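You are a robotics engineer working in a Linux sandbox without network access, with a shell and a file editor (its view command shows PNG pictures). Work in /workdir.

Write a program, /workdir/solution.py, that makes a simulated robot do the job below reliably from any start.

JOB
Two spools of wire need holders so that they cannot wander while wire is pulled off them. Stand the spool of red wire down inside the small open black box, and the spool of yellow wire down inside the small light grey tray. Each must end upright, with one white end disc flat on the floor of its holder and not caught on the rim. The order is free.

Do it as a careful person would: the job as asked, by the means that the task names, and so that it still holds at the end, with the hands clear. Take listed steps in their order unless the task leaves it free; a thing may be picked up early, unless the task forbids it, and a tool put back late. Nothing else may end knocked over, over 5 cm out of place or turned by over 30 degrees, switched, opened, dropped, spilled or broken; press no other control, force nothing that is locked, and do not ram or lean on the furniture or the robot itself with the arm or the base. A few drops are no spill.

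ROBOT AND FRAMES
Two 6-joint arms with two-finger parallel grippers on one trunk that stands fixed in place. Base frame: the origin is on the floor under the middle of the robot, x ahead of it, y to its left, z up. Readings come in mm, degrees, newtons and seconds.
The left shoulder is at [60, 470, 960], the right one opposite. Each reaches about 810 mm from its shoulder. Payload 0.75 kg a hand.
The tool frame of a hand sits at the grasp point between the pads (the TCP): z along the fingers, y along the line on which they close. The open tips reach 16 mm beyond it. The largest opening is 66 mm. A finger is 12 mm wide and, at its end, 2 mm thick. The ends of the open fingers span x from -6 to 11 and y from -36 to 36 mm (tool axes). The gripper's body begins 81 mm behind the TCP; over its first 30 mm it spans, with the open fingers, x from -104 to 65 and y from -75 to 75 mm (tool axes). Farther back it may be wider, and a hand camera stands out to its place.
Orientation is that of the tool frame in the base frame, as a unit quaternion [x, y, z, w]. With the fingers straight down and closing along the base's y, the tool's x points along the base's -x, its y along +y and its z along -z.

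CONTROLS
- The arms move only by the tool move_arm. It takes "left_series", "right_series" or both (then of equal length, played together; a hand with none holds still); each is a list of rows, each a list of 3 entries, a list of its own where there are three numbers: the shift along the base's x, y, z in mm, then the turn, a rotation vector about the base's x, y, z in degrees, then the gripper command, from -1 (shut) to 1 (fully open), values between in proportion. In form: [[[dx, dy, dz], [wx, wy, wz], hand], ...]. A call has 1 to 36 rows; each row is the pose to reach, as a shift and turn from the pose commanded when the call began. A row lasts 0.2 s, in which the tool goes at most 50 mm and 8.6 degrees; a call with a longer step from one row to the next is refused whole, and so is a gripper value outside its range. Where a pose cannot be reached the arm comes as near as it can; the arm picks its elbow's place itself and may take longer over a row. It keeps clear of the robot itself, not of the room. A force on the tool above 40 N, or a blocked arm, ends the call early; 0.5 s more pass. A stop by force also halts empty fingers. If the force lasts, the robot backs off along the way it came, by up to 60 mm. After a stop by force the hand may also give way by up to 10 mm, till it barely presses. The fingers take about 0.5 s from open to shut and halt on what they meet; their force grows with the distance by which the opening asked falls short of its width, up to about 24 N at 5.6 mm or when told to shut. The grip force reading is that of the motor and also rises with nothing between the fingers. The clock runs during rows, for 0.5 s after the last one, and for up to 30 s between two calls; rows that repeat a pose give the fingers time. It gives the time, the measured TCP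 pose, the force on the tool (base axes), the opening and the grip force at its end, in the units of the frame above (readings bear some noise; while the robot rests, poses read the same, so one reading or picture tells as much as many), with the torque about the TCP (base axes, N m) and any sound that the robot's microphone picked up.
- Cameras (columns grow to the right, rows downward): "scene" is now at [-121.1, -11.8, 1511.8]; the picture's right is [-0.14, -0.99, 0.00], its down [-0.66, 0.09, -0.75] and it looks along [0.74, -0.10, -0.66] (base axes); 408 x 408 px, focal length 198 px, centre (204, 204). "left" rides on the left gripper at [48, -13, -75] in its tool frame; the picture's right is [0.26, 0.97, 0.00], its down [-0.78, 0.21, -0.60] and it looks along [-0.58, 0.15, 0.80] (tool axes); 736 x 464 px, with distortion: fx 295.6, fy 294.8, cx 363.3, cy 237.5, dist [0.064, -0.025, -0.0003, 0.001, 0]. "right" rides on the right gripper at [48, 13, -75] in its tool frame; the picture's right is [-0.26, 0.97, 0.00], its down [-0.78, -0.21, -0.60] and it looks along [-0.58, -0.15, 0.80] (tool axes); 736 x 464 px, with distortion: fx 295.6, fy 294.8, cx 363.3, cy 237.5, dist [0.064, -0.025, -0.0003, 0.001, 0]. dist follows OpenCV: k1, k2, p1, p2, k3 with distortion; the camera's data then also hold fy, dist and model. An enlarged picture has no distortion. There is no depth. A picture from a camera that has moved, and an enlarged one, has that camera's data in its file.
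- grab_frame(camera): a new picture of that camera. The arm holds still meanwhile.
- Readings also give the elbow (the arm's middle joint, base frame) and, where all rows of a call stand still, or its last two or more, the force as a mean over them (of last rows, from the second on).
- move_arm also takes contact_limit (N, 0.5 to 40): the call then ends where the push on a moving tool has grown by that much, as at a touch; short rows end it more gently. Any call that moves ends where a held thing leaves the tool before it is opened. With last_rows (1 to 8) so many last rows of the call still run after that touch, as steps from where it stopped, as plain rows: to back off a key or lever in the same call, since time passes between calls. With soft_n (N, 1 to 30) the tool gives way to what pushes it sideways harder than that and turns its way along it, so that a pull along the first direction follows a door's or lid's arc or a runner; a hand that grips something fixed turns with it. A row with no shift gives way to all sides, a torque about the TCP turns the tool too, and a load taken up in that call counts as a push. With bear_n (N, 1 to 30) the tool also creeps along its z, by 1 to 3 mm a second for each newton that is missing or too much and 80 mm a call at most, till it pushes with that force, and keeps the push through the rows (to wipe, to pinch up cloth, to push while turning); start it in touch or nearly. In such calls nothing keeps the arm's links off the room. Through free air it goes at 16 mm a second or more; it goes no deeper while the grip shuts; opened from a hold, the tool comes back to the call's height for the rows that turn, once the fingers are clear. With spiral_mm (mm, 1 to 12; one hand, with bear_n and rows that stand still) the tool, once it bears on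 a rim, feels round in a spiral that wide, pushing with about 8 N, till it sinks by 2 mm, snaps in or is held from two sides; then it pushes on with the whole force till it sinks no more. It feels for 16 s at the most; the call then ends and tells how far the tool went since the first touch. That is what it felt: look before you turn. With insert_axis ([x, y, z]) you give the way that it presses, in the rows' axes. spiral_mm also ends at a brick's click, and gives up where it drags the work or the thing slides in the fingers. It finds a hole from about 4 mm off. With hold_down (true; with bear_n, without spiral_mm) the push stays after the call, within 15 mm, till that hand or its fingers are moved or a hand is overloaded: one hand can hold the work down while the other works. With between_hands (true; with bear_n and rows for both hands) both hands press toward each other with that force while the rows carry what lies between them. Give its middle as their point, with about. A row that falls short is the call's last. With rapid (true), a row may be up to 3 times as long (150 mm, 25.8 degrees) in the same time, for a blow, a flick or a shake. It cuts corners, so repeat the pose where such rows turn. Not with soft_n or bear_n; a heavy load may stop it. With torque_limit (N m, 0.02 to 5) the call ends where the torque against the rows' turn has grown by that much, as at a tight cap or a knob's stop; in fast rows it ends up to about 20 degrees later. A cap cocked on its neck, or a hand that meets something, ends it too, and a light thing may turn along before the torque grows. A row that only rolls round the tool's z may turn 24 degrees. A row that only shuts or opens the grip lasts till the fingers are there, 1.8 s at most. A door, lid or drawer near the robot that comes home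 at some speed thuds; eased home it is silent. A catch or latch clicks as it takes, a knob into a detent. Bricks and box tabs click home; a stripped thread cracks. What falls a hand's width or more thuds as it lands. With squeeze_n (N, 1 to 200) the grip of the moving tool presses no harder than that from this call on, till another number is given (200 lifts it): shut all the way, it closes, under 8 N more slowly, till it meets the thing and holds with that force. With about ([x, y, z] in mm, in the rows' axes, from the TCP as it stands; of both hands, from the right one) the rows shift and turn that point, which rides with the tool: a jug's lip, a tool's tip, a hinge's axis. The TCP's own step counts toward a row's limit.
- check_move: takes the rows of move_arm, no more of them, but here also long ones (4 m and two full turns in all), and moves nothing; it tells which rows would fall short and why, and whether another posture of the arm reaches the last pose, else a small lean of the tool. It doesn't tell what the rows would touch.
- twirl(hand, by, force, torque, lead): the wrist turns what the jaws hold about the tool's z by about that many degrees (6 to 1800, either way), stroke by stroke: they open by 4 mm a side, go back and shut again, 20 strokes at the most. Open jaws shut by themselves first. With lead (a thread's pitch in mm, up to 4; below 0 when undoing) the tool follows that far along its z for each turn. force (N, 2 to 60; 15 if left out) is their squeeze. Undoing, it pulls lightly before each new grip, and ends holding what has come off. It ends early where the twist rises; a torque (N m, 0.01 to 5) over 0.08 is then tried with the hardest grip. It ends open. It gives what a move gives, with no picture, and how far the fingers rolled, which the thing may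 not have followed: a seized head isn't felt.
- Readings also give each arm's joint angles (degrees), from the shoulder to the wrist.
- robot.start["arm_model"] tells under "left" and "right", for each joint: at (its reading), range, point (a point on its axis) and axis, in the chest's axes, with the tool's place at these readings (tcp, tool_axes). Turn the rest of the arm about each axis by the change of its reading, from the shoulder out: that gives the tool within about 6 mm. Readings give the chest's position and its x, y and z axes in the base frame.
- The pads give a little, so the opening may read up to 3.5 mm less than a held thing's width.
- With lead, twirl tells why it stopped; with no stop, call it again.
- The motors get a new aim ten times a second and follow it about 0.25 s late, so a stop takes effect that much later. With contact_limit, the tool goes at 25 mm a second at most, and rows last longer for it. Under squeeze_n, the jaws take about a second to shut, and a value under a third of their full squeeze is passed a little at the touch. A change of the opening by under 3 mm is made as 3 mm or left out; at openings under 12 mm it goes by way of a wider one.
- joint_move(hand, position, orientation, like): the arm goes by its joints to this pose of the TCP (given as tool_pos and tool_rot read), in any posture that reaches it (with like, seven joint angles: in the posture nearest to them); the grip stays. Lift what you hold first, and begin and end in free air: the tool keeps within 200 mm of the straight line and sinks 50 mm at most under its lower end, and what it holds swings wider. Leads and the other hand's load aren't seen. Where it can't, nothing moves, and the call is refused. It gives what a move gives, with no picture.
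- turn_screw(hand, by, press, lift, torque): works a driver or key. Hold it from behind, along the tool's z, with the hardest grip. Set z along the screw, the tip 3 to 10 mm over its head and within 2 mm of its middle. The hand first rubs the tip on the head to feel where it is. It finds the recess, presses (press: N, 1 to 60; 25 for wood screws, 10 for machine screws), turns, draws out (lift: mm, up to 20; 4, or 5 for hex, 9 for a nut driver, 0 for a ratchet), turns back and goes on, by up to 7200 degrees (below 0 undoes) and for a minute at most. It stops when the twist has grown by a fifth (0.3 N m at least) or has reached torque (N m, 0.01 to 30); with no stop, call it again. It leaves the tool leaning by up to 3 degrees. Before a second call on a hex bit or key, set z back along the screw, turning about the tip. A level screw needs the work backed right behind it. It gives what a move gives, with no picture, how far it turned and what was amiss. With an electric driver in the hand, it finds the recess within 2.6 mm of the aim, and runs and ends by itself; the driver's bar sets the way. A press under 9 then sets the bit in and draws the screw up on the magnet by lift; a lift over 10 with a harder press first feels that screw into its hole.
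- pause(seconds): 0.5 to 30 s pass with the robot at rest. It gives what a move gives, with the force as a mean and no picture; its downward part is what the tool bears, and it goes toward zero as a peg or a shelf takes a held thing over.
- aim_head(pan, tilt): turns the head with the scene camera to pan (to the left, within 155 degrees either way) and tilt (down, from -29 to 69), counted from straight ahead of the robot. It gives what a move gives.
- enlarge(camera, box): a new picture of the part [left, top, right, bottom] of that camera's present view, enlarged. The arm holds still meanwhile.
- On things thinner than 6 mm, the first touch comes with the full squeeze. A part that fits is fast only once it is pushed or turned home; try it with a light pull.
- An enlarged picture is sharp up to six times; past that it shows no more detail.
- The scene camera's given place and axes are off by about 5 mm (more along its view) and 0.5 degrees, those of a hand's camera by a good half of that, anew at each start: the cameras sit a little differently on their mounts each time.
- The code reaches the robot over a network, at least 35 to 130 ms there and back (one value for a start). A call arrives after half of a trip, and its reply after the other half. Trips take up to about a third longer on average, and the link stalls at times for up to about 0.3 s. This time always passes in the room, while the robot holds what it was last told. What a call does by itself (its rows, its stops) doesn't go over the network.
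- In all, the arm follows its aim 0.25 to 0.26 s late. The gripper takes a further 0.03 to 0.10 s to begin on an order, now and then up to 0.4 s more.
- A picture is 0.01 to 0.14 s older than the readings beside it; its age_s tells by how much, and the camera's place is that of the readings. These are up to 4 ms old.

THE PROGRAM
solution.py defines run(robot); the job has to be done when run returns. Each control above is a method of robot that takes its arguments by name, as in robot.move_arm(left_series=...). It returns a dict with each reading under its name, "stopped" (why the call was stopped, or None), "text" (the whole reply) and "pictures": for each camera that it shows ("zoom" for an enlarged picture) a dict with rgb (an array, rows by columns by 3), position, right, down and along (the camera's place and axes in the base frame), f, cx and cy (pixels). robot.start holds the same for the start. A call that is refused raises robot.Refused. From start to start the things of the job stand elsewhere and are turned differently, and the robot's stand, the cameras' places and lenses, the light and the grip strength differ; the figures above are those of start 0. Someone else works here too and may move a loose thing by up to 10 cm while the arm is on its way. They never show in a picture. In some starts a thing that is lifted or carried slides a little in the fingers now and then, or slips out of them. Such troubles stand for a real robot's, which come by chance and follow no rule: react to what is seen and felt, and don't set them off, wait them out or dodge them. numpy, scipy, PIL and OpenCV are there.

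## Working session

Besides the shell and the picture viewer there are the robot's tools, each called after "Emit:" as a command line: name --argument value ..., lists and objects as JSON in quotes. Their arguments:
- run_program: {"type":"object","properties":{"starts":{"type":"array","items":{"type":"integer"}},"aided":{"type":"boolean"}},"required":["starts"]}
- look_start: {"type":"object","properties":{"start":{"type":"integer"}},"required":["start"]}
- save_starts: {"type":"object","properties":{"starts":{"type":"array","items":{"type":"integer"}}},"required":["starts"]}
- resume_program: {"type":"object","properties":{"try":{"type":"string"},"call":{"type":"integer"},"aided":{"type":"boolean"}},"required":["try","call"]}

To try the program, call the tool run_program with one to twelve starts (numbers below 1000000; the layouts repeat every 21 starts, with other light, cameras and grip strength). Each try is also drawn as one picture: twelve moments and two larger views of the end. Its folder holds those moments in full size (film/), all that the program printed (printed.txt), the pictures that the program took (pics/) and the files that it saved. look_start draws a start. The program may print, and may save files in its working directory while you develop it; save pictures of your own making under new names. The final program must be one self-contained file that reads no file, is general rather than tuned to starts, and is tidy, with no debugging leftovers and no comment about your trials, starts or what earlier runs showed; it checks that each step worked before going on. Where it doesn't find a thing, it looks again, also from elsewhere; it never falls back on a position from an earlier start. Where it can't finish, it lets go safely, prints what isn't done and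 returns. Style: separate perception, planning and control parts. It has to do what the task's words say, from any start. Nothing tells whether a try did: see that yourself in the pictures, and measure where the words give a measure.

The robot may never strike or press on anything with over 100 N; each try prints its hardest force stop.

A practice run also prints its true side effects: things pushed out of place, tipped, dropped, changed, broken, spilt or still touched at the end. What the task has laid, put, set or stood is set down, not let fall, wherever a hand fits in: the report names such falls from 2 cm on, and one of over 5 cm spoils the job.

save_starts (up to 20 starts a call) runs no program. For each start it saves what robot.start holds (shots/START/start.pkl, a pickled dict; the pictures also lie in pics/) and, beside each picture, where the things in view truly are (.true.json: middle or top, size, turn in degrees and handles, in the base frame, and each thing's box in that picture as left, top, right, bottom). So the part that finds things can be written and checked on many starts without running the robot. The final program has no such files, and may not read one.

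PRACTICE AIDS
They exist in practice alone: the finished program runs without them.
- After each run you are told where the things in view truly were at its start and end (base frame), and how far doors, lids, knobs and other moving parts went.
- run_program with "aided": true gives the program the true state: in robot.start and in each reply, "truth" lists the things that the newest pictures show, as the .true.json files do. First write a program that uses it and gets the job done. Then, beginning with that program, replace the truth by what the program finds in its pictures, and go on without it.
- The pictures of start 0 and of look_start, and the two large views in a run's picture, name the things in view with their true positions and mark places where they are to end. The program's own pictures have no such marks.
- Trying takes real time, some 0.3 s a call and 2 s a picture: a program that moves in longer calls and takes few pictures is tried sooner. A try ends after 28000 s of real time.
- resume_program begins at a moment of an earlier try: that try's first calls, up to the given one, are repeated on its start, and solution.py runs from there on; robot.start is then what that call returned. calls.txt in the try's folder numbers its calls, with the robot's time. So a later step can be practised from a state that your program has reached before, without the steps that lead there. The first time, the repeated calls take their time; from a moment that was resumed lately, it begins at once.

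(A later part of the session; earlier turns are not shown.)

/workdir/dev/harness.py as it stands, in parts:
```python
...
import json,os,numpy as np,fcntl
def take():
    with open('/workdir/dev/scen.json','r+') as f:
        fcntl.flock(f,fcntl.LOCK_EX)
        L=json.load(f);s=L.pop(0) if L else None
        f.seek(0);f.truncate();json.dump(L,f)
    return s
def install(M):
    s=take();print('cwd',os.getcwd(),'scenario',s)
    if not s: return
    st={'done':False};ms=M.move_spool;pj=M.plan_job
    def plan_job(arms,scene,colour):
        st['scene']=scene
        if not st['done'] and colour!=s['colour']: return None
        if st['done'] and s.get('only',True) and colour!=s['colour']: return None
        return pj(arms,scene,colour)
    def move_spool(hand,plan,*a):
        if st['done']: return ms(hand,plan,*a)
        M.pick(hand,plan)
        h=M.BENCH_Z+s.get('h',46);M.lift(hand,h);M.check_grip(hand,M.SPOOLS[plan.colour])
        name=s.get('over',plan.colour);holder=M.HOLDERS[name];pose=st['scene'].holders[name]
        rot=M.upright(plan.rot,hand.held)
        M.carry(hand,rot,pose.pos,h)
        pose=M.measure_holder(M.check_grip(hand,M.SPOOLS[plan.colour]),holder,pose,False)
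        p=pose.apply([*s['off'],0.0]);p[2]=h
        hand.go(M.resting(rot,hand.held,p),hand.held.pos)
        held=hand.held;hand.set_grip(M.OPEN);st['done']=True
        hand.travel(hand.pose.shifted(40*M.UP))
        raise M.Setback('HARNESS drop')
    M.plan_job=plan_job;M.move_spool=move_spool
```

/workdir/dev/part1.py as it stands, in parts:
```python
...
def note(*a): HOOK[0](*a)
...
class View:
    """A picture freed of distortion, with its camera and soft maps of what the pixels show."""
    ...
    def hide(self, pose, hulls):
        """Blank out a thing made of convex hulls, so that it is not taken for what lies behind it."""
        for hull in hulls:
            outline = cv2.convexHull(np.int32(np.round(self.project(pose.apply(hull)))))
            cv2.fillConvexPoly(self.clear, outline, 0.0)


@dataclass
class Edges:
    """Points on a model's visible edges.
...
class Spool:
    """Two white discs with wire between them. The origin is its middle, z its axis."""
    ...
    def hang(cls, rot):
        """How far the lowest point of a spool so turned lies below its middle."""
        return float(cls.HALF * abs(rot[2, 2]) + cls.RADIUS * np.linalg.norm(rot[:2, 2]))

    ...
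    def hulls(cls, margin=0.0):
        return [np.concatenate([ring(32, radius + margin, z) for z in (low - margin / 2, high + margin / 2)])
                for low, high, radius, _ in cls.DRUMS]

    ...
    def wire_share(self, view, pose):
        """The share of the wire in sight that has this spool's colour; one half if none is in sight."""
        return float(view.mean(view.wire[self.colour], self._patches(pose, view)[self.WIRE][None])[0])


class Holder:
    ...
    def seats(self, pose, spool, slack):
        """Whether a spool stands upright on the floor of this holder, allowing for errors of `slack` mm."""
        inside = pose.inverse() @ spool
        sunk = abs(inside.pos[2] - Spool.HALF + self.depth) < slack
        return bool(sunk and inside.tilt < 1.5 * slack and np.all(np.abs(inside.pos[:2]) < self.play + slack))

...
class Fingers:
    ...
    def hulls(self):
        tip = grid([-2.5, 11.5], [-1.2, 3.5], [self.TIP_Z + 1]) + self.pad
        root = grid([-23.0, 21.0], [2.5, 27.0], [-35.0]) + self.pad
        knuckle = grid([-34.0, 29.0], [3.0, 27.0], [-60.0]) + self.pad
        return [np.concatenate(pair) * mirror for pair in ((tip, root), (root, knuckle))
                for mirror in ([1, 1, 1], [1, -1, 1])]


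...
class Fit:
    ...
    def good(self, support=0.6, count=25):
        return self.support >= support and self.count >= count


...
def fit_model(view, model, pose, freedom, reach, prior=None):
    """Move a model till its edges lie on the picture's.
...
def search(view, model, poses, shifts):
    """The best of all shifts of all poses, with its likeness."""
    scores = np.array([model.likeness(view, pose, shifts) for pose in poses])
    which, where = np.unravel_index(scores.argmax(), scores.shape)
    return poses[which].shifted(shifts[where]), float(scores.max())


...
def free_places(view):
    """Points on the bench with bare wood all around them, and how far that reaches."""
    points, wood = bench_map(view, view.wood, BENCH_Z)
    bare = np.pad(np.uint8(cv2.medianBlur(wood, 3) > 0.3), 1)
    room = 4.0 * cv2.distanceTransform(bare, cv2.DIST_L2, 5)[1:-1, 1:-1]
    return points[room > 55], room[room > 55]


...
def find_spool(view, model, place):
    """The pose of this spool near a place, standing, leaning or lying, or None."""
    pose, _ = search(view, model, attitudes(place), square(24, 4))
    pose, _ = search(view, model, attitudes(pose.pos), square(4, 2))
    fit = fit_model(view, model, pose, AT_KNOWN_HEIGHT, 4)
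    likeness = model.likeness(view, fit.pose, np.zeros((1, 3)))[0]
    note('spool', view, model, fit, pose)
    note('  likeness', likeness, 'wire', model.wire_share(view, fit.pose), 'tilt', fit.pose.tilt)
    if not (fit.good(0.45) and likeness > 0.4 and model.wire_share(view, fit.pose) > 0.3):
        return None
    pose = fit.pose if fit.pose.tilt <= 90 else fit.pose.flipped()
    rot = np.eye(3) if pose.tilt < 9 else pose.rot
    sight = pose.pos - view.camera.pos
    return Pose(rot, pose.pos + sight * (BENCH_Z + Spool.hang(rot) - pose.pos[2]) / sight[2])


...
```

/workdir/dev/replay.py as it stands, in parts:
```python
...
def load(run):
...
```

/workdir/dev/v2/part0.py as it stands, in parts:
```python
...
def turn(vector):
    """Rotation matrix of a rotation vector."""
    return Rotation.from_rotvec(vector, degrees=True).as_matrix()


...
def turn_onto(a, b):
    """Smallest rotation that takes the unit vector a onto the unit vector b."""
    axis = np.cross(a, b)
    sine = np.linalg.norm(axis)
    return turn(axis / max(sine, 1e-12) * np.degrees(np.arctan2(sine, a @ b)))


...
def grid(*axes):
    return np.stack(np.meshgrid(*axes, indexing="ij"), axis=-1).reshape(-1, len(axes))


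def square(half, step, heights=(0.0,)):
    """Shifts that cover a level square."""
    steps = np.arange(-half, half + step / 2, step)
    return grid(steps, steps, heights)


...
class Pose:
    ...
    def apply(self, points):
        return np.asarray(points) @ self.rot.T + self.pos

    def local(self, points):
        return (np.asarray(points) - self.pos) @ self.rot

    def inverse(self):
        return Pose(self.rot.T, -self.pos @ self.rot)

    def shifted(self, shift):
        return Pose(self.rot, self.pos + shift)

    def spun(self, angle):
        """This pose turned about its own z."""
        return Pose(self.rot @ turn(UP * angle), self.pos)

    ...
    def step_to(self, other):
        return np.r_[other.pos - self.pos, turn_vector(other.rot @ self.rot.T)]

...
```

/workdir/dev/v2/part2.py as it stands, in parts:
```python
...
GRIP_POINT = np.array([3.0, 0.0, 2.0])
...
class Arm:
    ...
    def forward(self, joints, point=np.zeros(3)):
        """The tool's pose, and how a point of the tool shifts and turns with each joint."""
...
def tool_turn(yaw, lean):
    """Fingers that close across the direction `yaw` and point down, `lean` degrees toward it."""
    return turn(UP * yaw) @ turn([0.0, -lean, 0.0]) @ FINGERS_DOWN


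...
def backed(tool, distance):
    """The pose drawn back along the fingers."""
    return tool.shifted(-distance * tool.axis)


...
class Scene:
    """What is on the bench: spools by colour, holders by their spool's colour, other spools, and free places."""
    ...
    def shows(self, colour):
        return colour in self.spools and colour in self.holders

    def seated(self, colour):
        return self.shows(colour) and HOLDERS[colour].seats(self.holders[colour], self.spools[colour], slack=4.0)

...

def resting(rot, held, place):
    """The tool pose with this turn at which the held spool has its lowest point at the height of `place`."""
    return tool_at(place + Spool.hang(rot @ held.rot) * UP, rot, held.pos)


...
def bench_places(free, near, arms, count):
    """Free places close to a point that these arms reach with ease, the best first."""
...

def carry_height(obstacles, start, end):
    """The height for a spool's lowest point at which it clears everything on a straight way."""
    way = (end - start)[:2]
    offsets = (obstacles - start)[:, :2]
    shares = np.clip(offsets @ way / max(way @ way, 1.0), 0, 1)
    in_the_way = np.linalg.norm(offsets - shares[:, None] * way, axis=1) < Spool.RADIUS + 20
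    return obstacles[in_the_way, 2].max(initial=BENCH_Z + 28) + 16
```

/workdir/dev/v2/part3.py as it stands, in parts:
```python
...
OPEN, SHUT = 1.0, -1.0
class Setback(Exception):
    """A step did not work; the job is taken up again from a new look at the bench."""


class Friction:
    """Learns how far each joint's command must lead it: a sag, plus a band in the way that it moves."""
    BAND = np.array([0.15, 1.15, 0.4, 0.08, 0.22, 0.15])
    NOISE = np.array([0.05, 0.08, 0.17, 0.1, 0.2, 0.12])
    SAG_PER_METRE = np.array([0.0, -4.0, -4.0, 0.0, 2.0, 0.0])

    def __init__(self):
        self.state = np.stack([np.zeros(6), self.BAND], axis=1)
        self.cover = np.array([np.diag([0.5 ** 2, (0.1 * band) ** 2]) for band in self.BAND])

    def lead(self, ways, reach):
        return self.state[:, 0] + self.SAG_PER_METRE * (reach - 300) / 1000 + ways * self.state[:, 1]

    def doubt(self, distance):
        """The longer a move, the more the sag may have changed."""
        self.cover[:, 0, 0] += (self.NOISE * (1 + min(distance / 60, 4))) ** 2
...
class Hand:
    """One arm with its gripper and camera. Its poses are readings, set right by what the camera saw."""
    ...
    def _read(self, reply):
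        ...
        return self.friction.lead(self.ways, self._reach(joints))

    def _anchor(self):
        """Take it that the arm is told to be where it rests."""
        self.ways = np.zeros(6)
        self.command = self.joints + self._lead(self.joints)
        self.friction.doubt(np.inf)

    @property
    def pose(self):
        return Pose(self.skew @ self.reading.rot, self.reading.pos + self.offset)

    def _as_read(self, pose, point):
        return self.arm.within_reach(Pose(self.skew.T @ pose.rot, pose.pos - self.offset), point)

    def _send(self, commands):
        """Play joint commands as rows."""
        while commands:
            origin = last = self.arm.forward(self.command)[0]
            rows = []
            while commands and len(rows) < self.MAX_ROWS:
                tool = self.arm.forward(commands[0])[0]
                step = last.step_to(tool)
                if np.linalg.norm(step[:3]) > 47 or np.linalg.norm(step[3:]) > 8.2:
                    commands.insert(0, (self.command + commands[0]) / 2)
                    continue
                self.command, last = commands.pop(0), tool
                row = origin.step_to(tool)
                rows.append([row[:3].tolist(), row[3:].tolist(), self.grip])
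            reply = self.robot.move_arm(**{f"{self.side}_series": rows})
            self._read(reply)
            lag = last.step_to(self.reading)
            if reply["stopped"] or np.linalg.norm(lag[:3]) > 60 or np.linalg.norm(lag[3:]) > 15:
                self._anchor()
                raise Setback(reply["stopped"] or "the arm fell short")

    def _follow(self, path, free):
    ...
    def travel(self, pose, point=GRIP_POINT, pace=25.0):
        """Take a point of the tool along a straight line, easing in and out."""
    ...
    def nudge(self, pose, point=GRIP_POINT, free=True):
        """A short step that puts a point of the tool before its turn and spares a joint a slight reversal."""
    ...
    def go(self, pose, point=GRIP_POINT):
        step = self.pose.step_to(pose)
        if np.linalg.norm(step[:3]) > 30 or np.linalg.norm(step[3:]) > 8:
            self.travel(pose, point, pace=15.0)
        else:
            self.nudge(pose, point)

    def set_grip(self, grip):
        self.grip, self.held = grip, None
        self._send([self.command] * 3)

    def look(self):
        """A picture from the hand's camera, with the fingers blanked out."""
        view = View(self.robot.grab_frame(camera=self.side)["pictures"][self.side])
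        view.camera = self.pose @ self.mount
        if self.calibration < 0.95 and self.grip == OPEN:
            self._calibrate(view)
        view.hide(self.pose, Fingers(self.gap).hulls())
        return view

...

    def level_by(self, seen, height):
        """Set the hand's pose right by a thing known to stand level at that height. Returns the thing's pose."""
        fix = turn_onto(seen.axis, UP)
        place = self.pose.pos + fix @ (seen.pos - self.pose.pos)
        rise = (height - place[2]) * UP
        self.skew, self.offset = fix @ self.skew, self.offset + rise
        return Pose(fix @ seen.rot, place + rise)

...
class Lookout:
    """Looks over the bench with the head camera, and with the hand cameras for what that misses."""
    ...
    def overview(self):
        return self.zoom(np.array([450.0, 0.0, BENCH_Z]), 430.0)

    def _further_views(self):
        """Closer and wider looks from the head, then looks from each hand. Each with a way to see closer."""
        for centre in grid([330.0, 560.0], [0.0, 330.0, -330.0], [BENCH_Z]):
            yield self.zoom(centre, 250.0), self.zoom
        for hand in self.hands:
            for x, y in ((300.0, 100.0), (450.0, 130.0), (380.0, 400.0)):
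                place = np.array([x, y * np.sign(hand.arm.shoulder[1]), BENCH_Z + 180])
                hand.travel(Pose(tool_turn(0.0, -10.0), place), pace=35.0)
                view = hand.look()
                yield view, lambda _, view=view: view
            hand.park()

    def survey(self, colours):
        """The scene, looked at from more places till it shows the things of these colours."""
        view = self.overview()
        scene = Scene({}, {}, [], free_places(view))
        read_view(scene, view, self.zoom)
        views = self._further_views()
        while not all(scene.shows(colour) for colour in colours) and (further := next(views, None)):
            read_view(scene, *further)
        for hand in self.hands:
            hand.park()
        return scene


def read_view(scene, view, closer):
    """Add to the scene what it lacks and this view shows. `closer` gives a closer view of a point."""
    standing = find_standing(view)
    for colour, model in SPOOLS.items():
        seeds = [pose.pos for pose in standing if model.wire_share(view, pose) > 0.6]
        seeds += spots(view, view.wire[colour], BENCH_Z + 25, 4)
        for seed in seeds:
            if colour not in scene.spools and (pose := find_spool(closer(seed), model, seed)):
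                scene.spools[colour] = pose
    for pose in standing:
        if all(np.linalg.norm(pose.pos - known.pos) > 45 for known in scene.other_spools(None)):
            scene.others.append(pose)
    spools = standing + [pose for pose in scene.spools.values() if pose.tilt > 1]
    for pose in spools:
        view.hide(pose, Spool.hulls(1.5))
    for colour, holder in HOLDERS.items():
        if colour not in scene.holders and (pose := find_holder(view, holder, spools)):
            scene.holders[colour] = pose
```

View /workdir/pics/m.png

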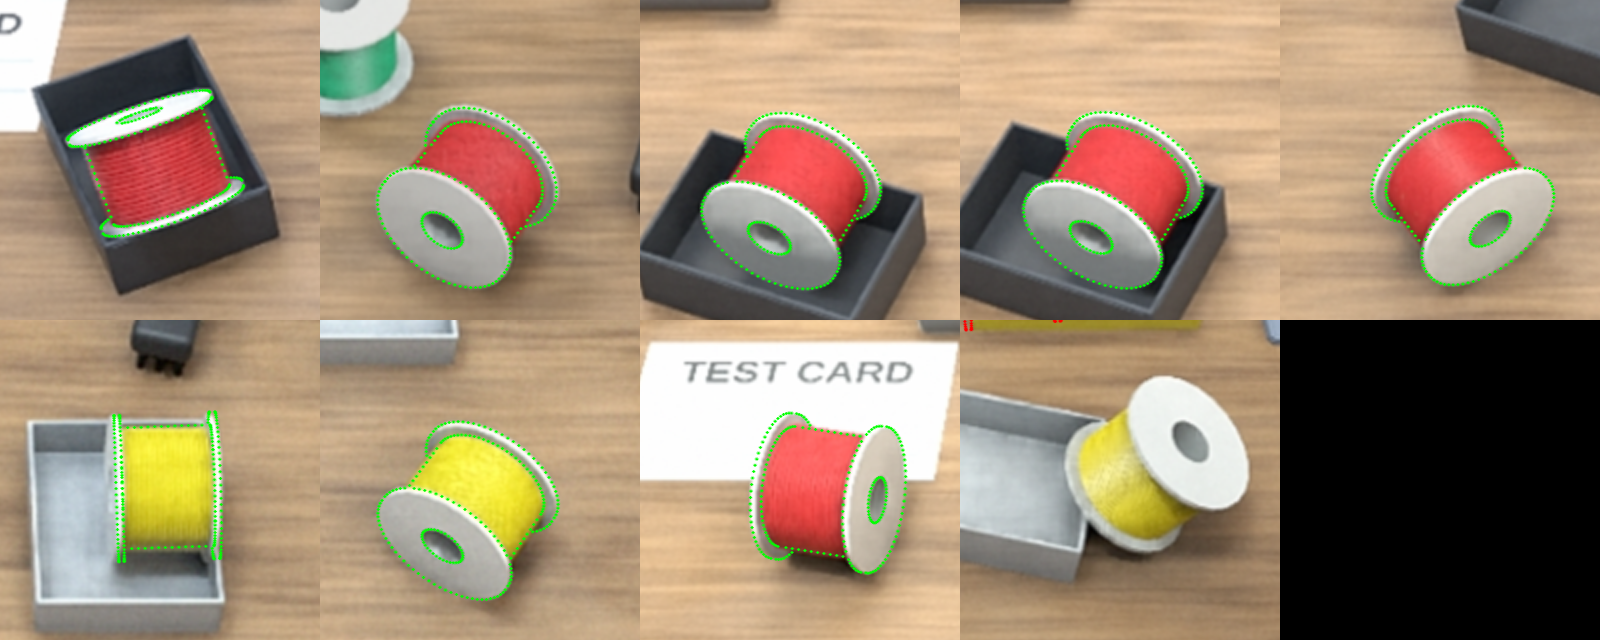

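```bash
cd /workdir/dev; python3 - <<'E'
import pickle
r=pickle.load(open('../runs/011_start24/recs.pkl','rb'))
for n,kw,o in r[:10]:
    if n in('grab_frame','enlarge'): print(n,[k for k in o])
E
python3 - <<'E'
import re
p0,p1,p2,p3,p4=[open(f'/workdir/dev/part{i}.py').read() for i in range(5)]

# ---- Scene and read_view belong to perception
a=p2.index('@dataclass\nclass Scene:');b=p2.index('@dataclass\nclass Plan:')
scene=p2[a:b];p2=p2[:a]+p2[b:]
scene=scene.replace("slack=4.0","slack=10.0")
a=p3.index('def read_view(');read=p3[a:];p3=p3[:a].rstrip()+'\n'
read=read.replace("BENCH_Z + 25, 4)","BENCH_Z + 25, 6)")
p1=p1.replace("if not (fit.good(0.45) and likeness > 0.4","if not (fit.good(0.55) and likeness > 0.4")
p1=p1.rstrip()+'\n\n\n'+scene+read.rstrip()+'''


def track_spool(view, model, pose, tool, known):
    """The pose of a loose spool near `pose` in a hand's picture, or None. `known` tells that it is very near."""
    fit = fit_model(view, model, pose, [2, 2, 2, 1.5, 1.5, 1.5], 3) if known else None
    if not (fit and fit.good(0.55)):
        guess, likeness = search(view, model, [pose], square(33, 3, (-24.0, -12.0, 0.0, 12.0)) @ tool.rot.T)
        note('search', likeness)
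        fit = fit_model(view, model, guess, [20, 20, 20, 6, 6, 6], 5) if likeness > 0.45 else None
    note('fit', view, model, fit, pose)
    return fit.pose if fit and fit.good(0.5) and model.wire_share(view, fit.pose) > 0.2 else None


def track_held(view, model, pose, tool):
    """The pose of a spool that was at `pose` between the fingers and may have slid or swung, or None."""
    fit = fit_model(view, model, pose, [3, 3, 3, 3, 3, 3], 4)
    if not fit.good(0.7):
        swung = [tool @ Pose(turn([0.0, angle, 0.0]), np.zeros(3)) @ tool.inverse() @ pose
                 for angle in range(-40, 41, 8)]
        shifts = grid(np.arange(-12.0, 13, 3), [0.0], np.arange(-9.0, 16, 3)) @ tool.rot.T
        refit = fit_model(view, model, search(view, model, swung, shifts)[0], [5, 5, 5, 6, 6, 6], 4)
        fit = refit if refit.support > fit.support + 0.1 else fit
    note('held', view, model, fit, pose)
    return fit.pose if fit.good(0.5) else None


def track_holder(view, holder, pose, known):
    """The pose of a holder near `pose` in a hand's picture, or None. `known` tells that it is very near."""
    level = Pose.level([*pose.pos[:2], BENCH_Z + holder.height], pose.yaw)
    fit = fit_model(view, holder, pose, [3, 3, 1, 1, 1, 2], 3, prior=level) if known else None
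    if not (fit and fit.good()):
        guess, likeness = search(view, holder, [level.spun(angle) for angle in range(-12, 13, 4)], square(33, 3))
        note('search', likeness)
        fit = fit_model(view, holder, guess, [10, 10, 1, 1, 1, 5], 5) if likeness > 0.4 else None
    note('fit', view, holder, fit, level)
    return fit.pose if fit and fit.good() else None
'''

p2=p2.rstrip()+'\n'
p2=p2.replace('''def resting(rot, held, place):''','''def upright(rot, held):
    """The tool's turn near this one that has the held spool upright."""
    return turn_onto(rot @ held.axis, UP) @ rot


def resting(rot, held, place):''')
p2=p2.replace('''def carry_height(''','''def next_plan(arms, scene, colours):
    """The next move for the first of these spools for which there is one, or None."""
    plans = (plan_job(arms, scene, colour) for colour in colours if scene.shows(colour))
    return next(filter(None, plans), None)


def carry_height(''')

p3=p3.replace('''    """A step did not work; the job is taken up again from a new look at the bench."""
''','''    """A step did not work; the job is taken up again from a new look at the bench."""


def seen(pose, name):
    if pose is None:
        raise Setback(f"the {name} is not to be seen where it was")
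    return pose


def attempt(label, step, *arguments):
    """Run a step; tell whether it worked."""
    try:
        step(*arguments)
    except Setback as setback:
        print(f"{label}: {setback}")
        return False
    return True
''')
p3=p3.replace('''            reply = self.robot.move_arm(**{f"{self.side}_series": rows})
            self._read(reply)
''','''            try:
                reply = self.robot.move_arm(**{f"{self.side}_series": rows})
            except self.robot.Refused as refusal:
                self.command = told
                raise Setback(str(refusal)) from refusal
            self._read(reply)
''')
p3=p3.replace('''            origin = last = self.arm.forward(self.command)[0]
            rows = []
''','''            told, rows = self.command, []
            origin = last = self.arm.forward(told)[0]
''')
p3=p3.replace('''        view = View(self.robot.grab_frame(camera=self.side)["pictures"][self.side])
        view.camera = self.pose @ self.mount
''','''        reply = self.robot.grab_frame(camera=self.side)
        self._read(reply)
        view = View(reply["pictures"][self.side])
        view.camera = self.pose @ self.mount
''')
p3=p3.replace("def level_by(self, seen, height):","def level_by(self, thing, height):").replace("fix = turn_onto(seen.axis, UP)","fix = turn_onto(thing.axis, UP)").replace("fix @ (seen.pos - self.pose.pos)","fix @ (thing.pos - self.pose.pos)").replace("Pose(fix @ seen.rot, place + rise)","Pose(fix @ thing.rot, place + rise)")
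a=p3.index('        for hand in self.hands:\n            for x, y in')
p3=p3[:a]+'''        for hand in self.hands:
            for x, y in ((300.0, 100.0), (450.0, 130.0), (380.0, 400.0)):
                place = np.array([x, y * np.sign(hand.arm.shoulder[1]), BENCH_Z + 180])
                if attempt("looking round", hand.travel, Pose(tool_turn(0.0, -10.0), place)):
                    view = hand.look()
                    yield view, lambda _, view=view: view
            self._clear_view()

    def _clear_view(self):
        for hand in self.hands:
            any(attempt("parking", hand.park) for _ in range(2))

    def survey(self):
        """The scene, looked at from more places till it shows both spools and both holders. Parks the hands."""
        self._clear_view()
        view = self.overview()
        scene = Scene({}, {}, [], free_places(view))
        read_view(scene, view, self.zoom)
        views = self._further_views()
        while not all(map(scene.shows, HOLDERS)) and (further := next(views, None)):
            read_view(scene, *further)
        self._clear_view()
        return scene
'''
for i,p in enumerate((p0,p1,p2,p3)): open(f'/workdir/dev/part{i}.py','w').write(p)
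E
cat > part4.py <<'E'
from part3 import *
#---

# =============================================================================
# The job
# =============================================================================

ROUNDS = 16
FOOT = np.array([0.0, 0.0, -Spool.HALF])
STANDOFFS = (80.0, 28.0, 9.0, 0.0)


def pick(hand, plan):
    """Bring the fingers round the spool by sight, step by step, and shut them."""
    spool, stage = plan.spool, 0
    hand.travel(backed(spool @ plan.grip.tool, STANDOFFS[0]), pace=35.0)
    for step in range(18):
        spool = seen(track_spool(hand.look(), SPOOLS[plan.colour], spool, hand.pose, known=step > 0), "spool")
        if plan.spool.tilt < 1 and spool.tilt < 10 and abs(spool.pos[2] - plan.spool.pos[2]) < 10:
            spool = hand.level_by(spool, plan.spool.pos[2])
        goal = spool @ plan.grip.tool
        miss = np.abs(backed(goal, STANDOFFS[stage]).local(hand.pose.apply(GRIP_POINT)) - GRIP_POINT)
        note('pick miss', STANDOFFS[stage], miss, 'turn', hand.pose.step_to(goal)[3:])
        if STANDOFFS[stage] == 0 and np.all(miss < [3.5, 2.5, 2.5]):
            break
        if stage == 0 or (miss[0] < 4.5 and miss[1] < 2.5):
            stage = min(stage + 1, len(STANDOFFS) - 1)
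        elif miss[0] > 12 or miss[1] > 8:
            stage = 1
        hand.go(backed(goal, STANDOFFS[stage]))
    else:
        raise Setback("the fingers did not come round the spool")
    held = hand.pose.inverse() @ spool
    hand.set_grip(SHUT)
    note('gap', hand.gap)
    if abs(hand.gap - plan.grip.width + 1) > 4:
        raise Setback("the fingers did not shut on the spool")
    hand.held = held


def check_grip(hand, plan):
    """Look how the spool now sits in the fingers. Returns the view with the spool blanked out."""
    view = hand.look()
    spool = track_held(view, SPOOLS[plan.colour], hand.pose @ hand.held, hand.pose) if hand.holds else None
    if spool is None:
        raise Setback("the spool has slipped")
    hand.held = hand.pose.inverse() @ spool
    view.hide(spool, Spool.hulls(1.5))
    return view


def underside(hand):
    """The height of the held spool's lowest point."""
    spool = hand.pose @ hand.held
    return spool.pos[2] - Spool.hang(spool.rot)


def lift(hand, height):
    for _ in range(2):
        missing = height - underside(hand)
        if missing > 5:
            hand.go(hand.pose.shifted(missing * UP))


def carry(hand, rot, place, height):
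    hand.travel(resting(rot, hand.held, np.r_[place[:2], height]), hand.held.pos, pace=22.0)


def touch_down(hand, rest):
    """Lower the spool till the arm lags behind its command. Returns how far above `rest` that was."""
    point = hand.held.pos
    hand.go(rest.shifted(5 * UP), point)
    for depth in (3.0, 7.0, 11.0, 15.0):
        hand.nudge(rest.shifted(-depth * UP), point, free=False)
        above = hand.pose.apply(point)[2] - rest.apply(point)[2]
        note('touch', depth, above)
        if above + depth > 2.5:
            break
    return above


def release(hand):
    hand.set_grip(OPEN)
    hand.travel(backed(hand.pose, 55.0), pace=14.0)


def lower_into(hand, plan):
    """Centre the spool over its holder by sight, and lower it onto the holder's floor. Returns the holder's pose."""
    holder, pose = plan.holder, plan.goal
    for step in range(20):
        pose = seen(track_holder(check_grip(hand, plan), holder, pose, known=step > 0), holder.name)
        spool = pose.inverse() @ hand.pose @ hand.held
        lowest = spool.pos[2] - Spool.hang(spool.rot)
        room = (holder.play - np.abs(spool.apply(FOOT)[:2])).min()
        rot = upright(plan.rot, hand.held)
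        note('place', spool.apply(FOOT), spool.tilt, room, hand.held.pos, hand.gap)
        if lowest < -3.5 and room > -2:
            break
        if lowest > 10:
            height = 6.0
        else:
            height = -8.0 if room > 1.3 and spool.tilt < 4 else 4.0
        hand.go(resting(rot, hand.held, pose.pos + height * UP), hand.held.apply(FOOT))
    else:
        raise Setback(f"the spool did not go into the {holder.name}")
    if touch_down(hand, resting(rot, hand.held, pose.pos - holder.depth * UP)) > 8:
        raise Setback(f"the spool stuck in the {holder.name}")
    return pose


def check_seat(hand, plan, spool, pose):
    """Look whether the spool, let go at `spool`, stands flat in its holder at `pose`."""
    view = hand.look()
    spool = seen(track_spool(view, SPOOLS[plan.colour], spool, hand.pose, known=True), "spool")
    view.hide(spool, Spool.hulls(1.5))
    pose = seen(track_holder(view, plan.holder, pose, known=True), plan.holder.name)
    note('seated', (pose.inverse() @ spool).apply(FOOT), (pose.inverse() @ spool).tilt)
    if not plan.holder.seats(pose, spool, slack=5.0):
        raise Setback(f"the spool is not flat in the {plan.holder.name}")


def move_spool(hand, plan):
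    pick(hand, plan)
    height = max(carry_height(plan.obstacles, plan.spool.pos, plan.goal.pos), underside(hand) + 15)
    lift(hand, height)
    check_grip(hand, plan)
    if plan.holder:
        carry(hand, upright(plan.rot, hand.held), plan.goal.pos, height)
        pose = lower_into(hand, plan)
        spool = hand.pose @ hand.held
        release(hand)
        check_seat(hand, plan, spool, pose)
    else:
        carry(hand, plan.rot, plan.goal.pos, height)
        check_grip(hand, plan)
        touch_down(hand, resting(plan.rot, hand.held, plan.goal.pos))
        release(hand)


def let_go(hand, plan, lookout):
    """After a setback: set down on a free place what the hand still holds, and draw back with open fingers."""
    if hand.holds:
        places = bench_places(free_places(lookout.overview()), hand.pose.pos, [hand.arm], 1)
        place = places[0] if places else np.r_[plan.spool.pos[:2], BENCH_Z]
        height = carry_height(plan.obstacles, hand.pose.pos, place)
        lift(hand, height)
        attempt("letting go", check_grip, hand, plan)
        rot = upright(plan.rot, hand.held) if plan.holder else plan.rot
        carry(hand, rot, place, height)
        touch_down(hand, resting(rot, hand.held, place))
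    elif hand.held:
        hand.held = None
        hand.travel(hand.pose.shifted(40 * UP))
    release(hand)


def run(robot):
    hands = {side: Hand(robot, side) for side in ("left", "right")}
    arms = [hand.arm for hand in hands.values()]
    lookout = Lookout(robot, list(hands.values()))
    order, placed, idle_rounds = list(HOLDERS), set(), 0
    scene = lookout.survey()
    for _ in range(ROUNDS):
        note('scene', {k: (p.pos, round(p.tilt)) for k, p in scene.spools.items()}, {k: (p.pos, round(p.yaw)) for k, p in scene.holders.items()})
        plan = next_plan(arms, scene, [colour for colour in order if colour not in placed])
        idle_rounds = 0 if plan else idle_rounds + 1
        if len(placed) == len(HOLDERS) or idle_rounds == 2:
            break
        if plan:
            note('plan', plan.colour, plan.side, bool(plan.holder), plan.goal.pos, 'lean', plan.grip.lean, 'gc', plan.grip.cost, 'cost', plan.cost)
            hand = hands[plan.side]
            if not attempt(f"{plan.colour} spool", move_spool, hand, plan):
                any(attempt("letting go", let_go, hand, plan, lookout) for _ in range(3))
                order.sort(key=lambda colour: colour == plan.colour)
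            elif plan.holder:
                placed.add(plan.colour)
        scene = lookout.survey()
        placed = set(filter(scene.seated, placed))
    for colour, holder in HOLDERS.items():
        print(f"{colour} spool in the {holder.name}: {'done' if colour in placed else 'NOT done'}")
E
python3 - <<'E'
p=open('/workdir/dev/part3.py').read()
p=p.replace('''    def _as_read(self''','''    @property
    def holds(self):
        return self.held is not None and self.gap > 20

    def _as_read(self''')
open('/workdir/dev/part3.py','w').write(p)
h=open('/workdir/dev/harness.py').read()
h=h.replace("M.check_grip(hand,M.SPOOLS[plan.colour])","M.check_grip(hand,plan)").replace("M.measure_holder(M.check_grip(hand,plan),holder,pose,False)","M.track_holder(M.check_grip(hand,plan),holder,pose,False)")
h=h.replace('''def take():
    with open('/workdir/dev/scen.json','r+') as f:
        fcntl.flock(f,fcntl.LOCK_EX)
        L=json.load(f);s=L.pop(0) if L else None
        f.seek(0);f.truncate();json.dump(L,f)
    return s
''','''def take():
    return json.load(open('/workdir/dev/scen.json')).get(os.getcwd().split('start')[-1])
''').replace("print('cwd',os.getcwd(),'scenario',s)","print(s)")
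h=h.replace('''        if st['done']: return ms(hand,plan,*a)
''','''        if st['done']: return ms(hand,plan,*a)
        if 'shift' in s:
            lw=M.lower_into
            def once(hand,plan):
                M.lower_into=lw;st['done']=True;return lw(hand,plan)
            M.lower_into=once
            plan.goal=plan.goal.shifted(np.array([*s['shift'],0.0]));return ms(hand,plan,*a)
''')
h=h.replace('''    st={'done':False}''','''    if 'blind' in s:
        rv=M.read_view;import part3;n={'n':0}
        def read_view(scene,view,closer):
            n['n']+=1
            if n['n']<=s['blind']: return
            rv(scene,view,closer)
        part3.read_view=read_view;return
    st={'done':False}''').replace("M.plan_job=plan_job;","import part2;part2.plan_job=plan_job;")
open('/workdir/dev/harness.py','w').write(h)
E
python3 -c "import part4"; python3 -m pyflakes part4.py 2>/dev/null | grep -v "may be undefined" | head
echo '{"27":{"colour":"red","off":[0,14]},"47":{"colour":"red","off":[0,-36]},"43":{"colour":"red","shift":[-20,70]},"44":{"blind":7},"49":{"colour":"yellow","off":[25,10]},"50":{"colour":"red","over":"yellow","off":[0,0],"only":false}}' > scen.json
```

```text
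grab_frame ['stopped', 'text', 'taken', 'truth']
enlarge ['stopped', 'text', '2.40 times; it has an f, cx and cy of its own', 'truth']
enlarge ['stopped', 'text', '6.13 times; it has an f, cx and cy of its own', 'truth']
enlarge ['stopped', 'text', '6.01 times; it has an f, cx and cy of its own', 'truth']
grab_frame ['stopped', 'text', 'taken', 'truth']
```

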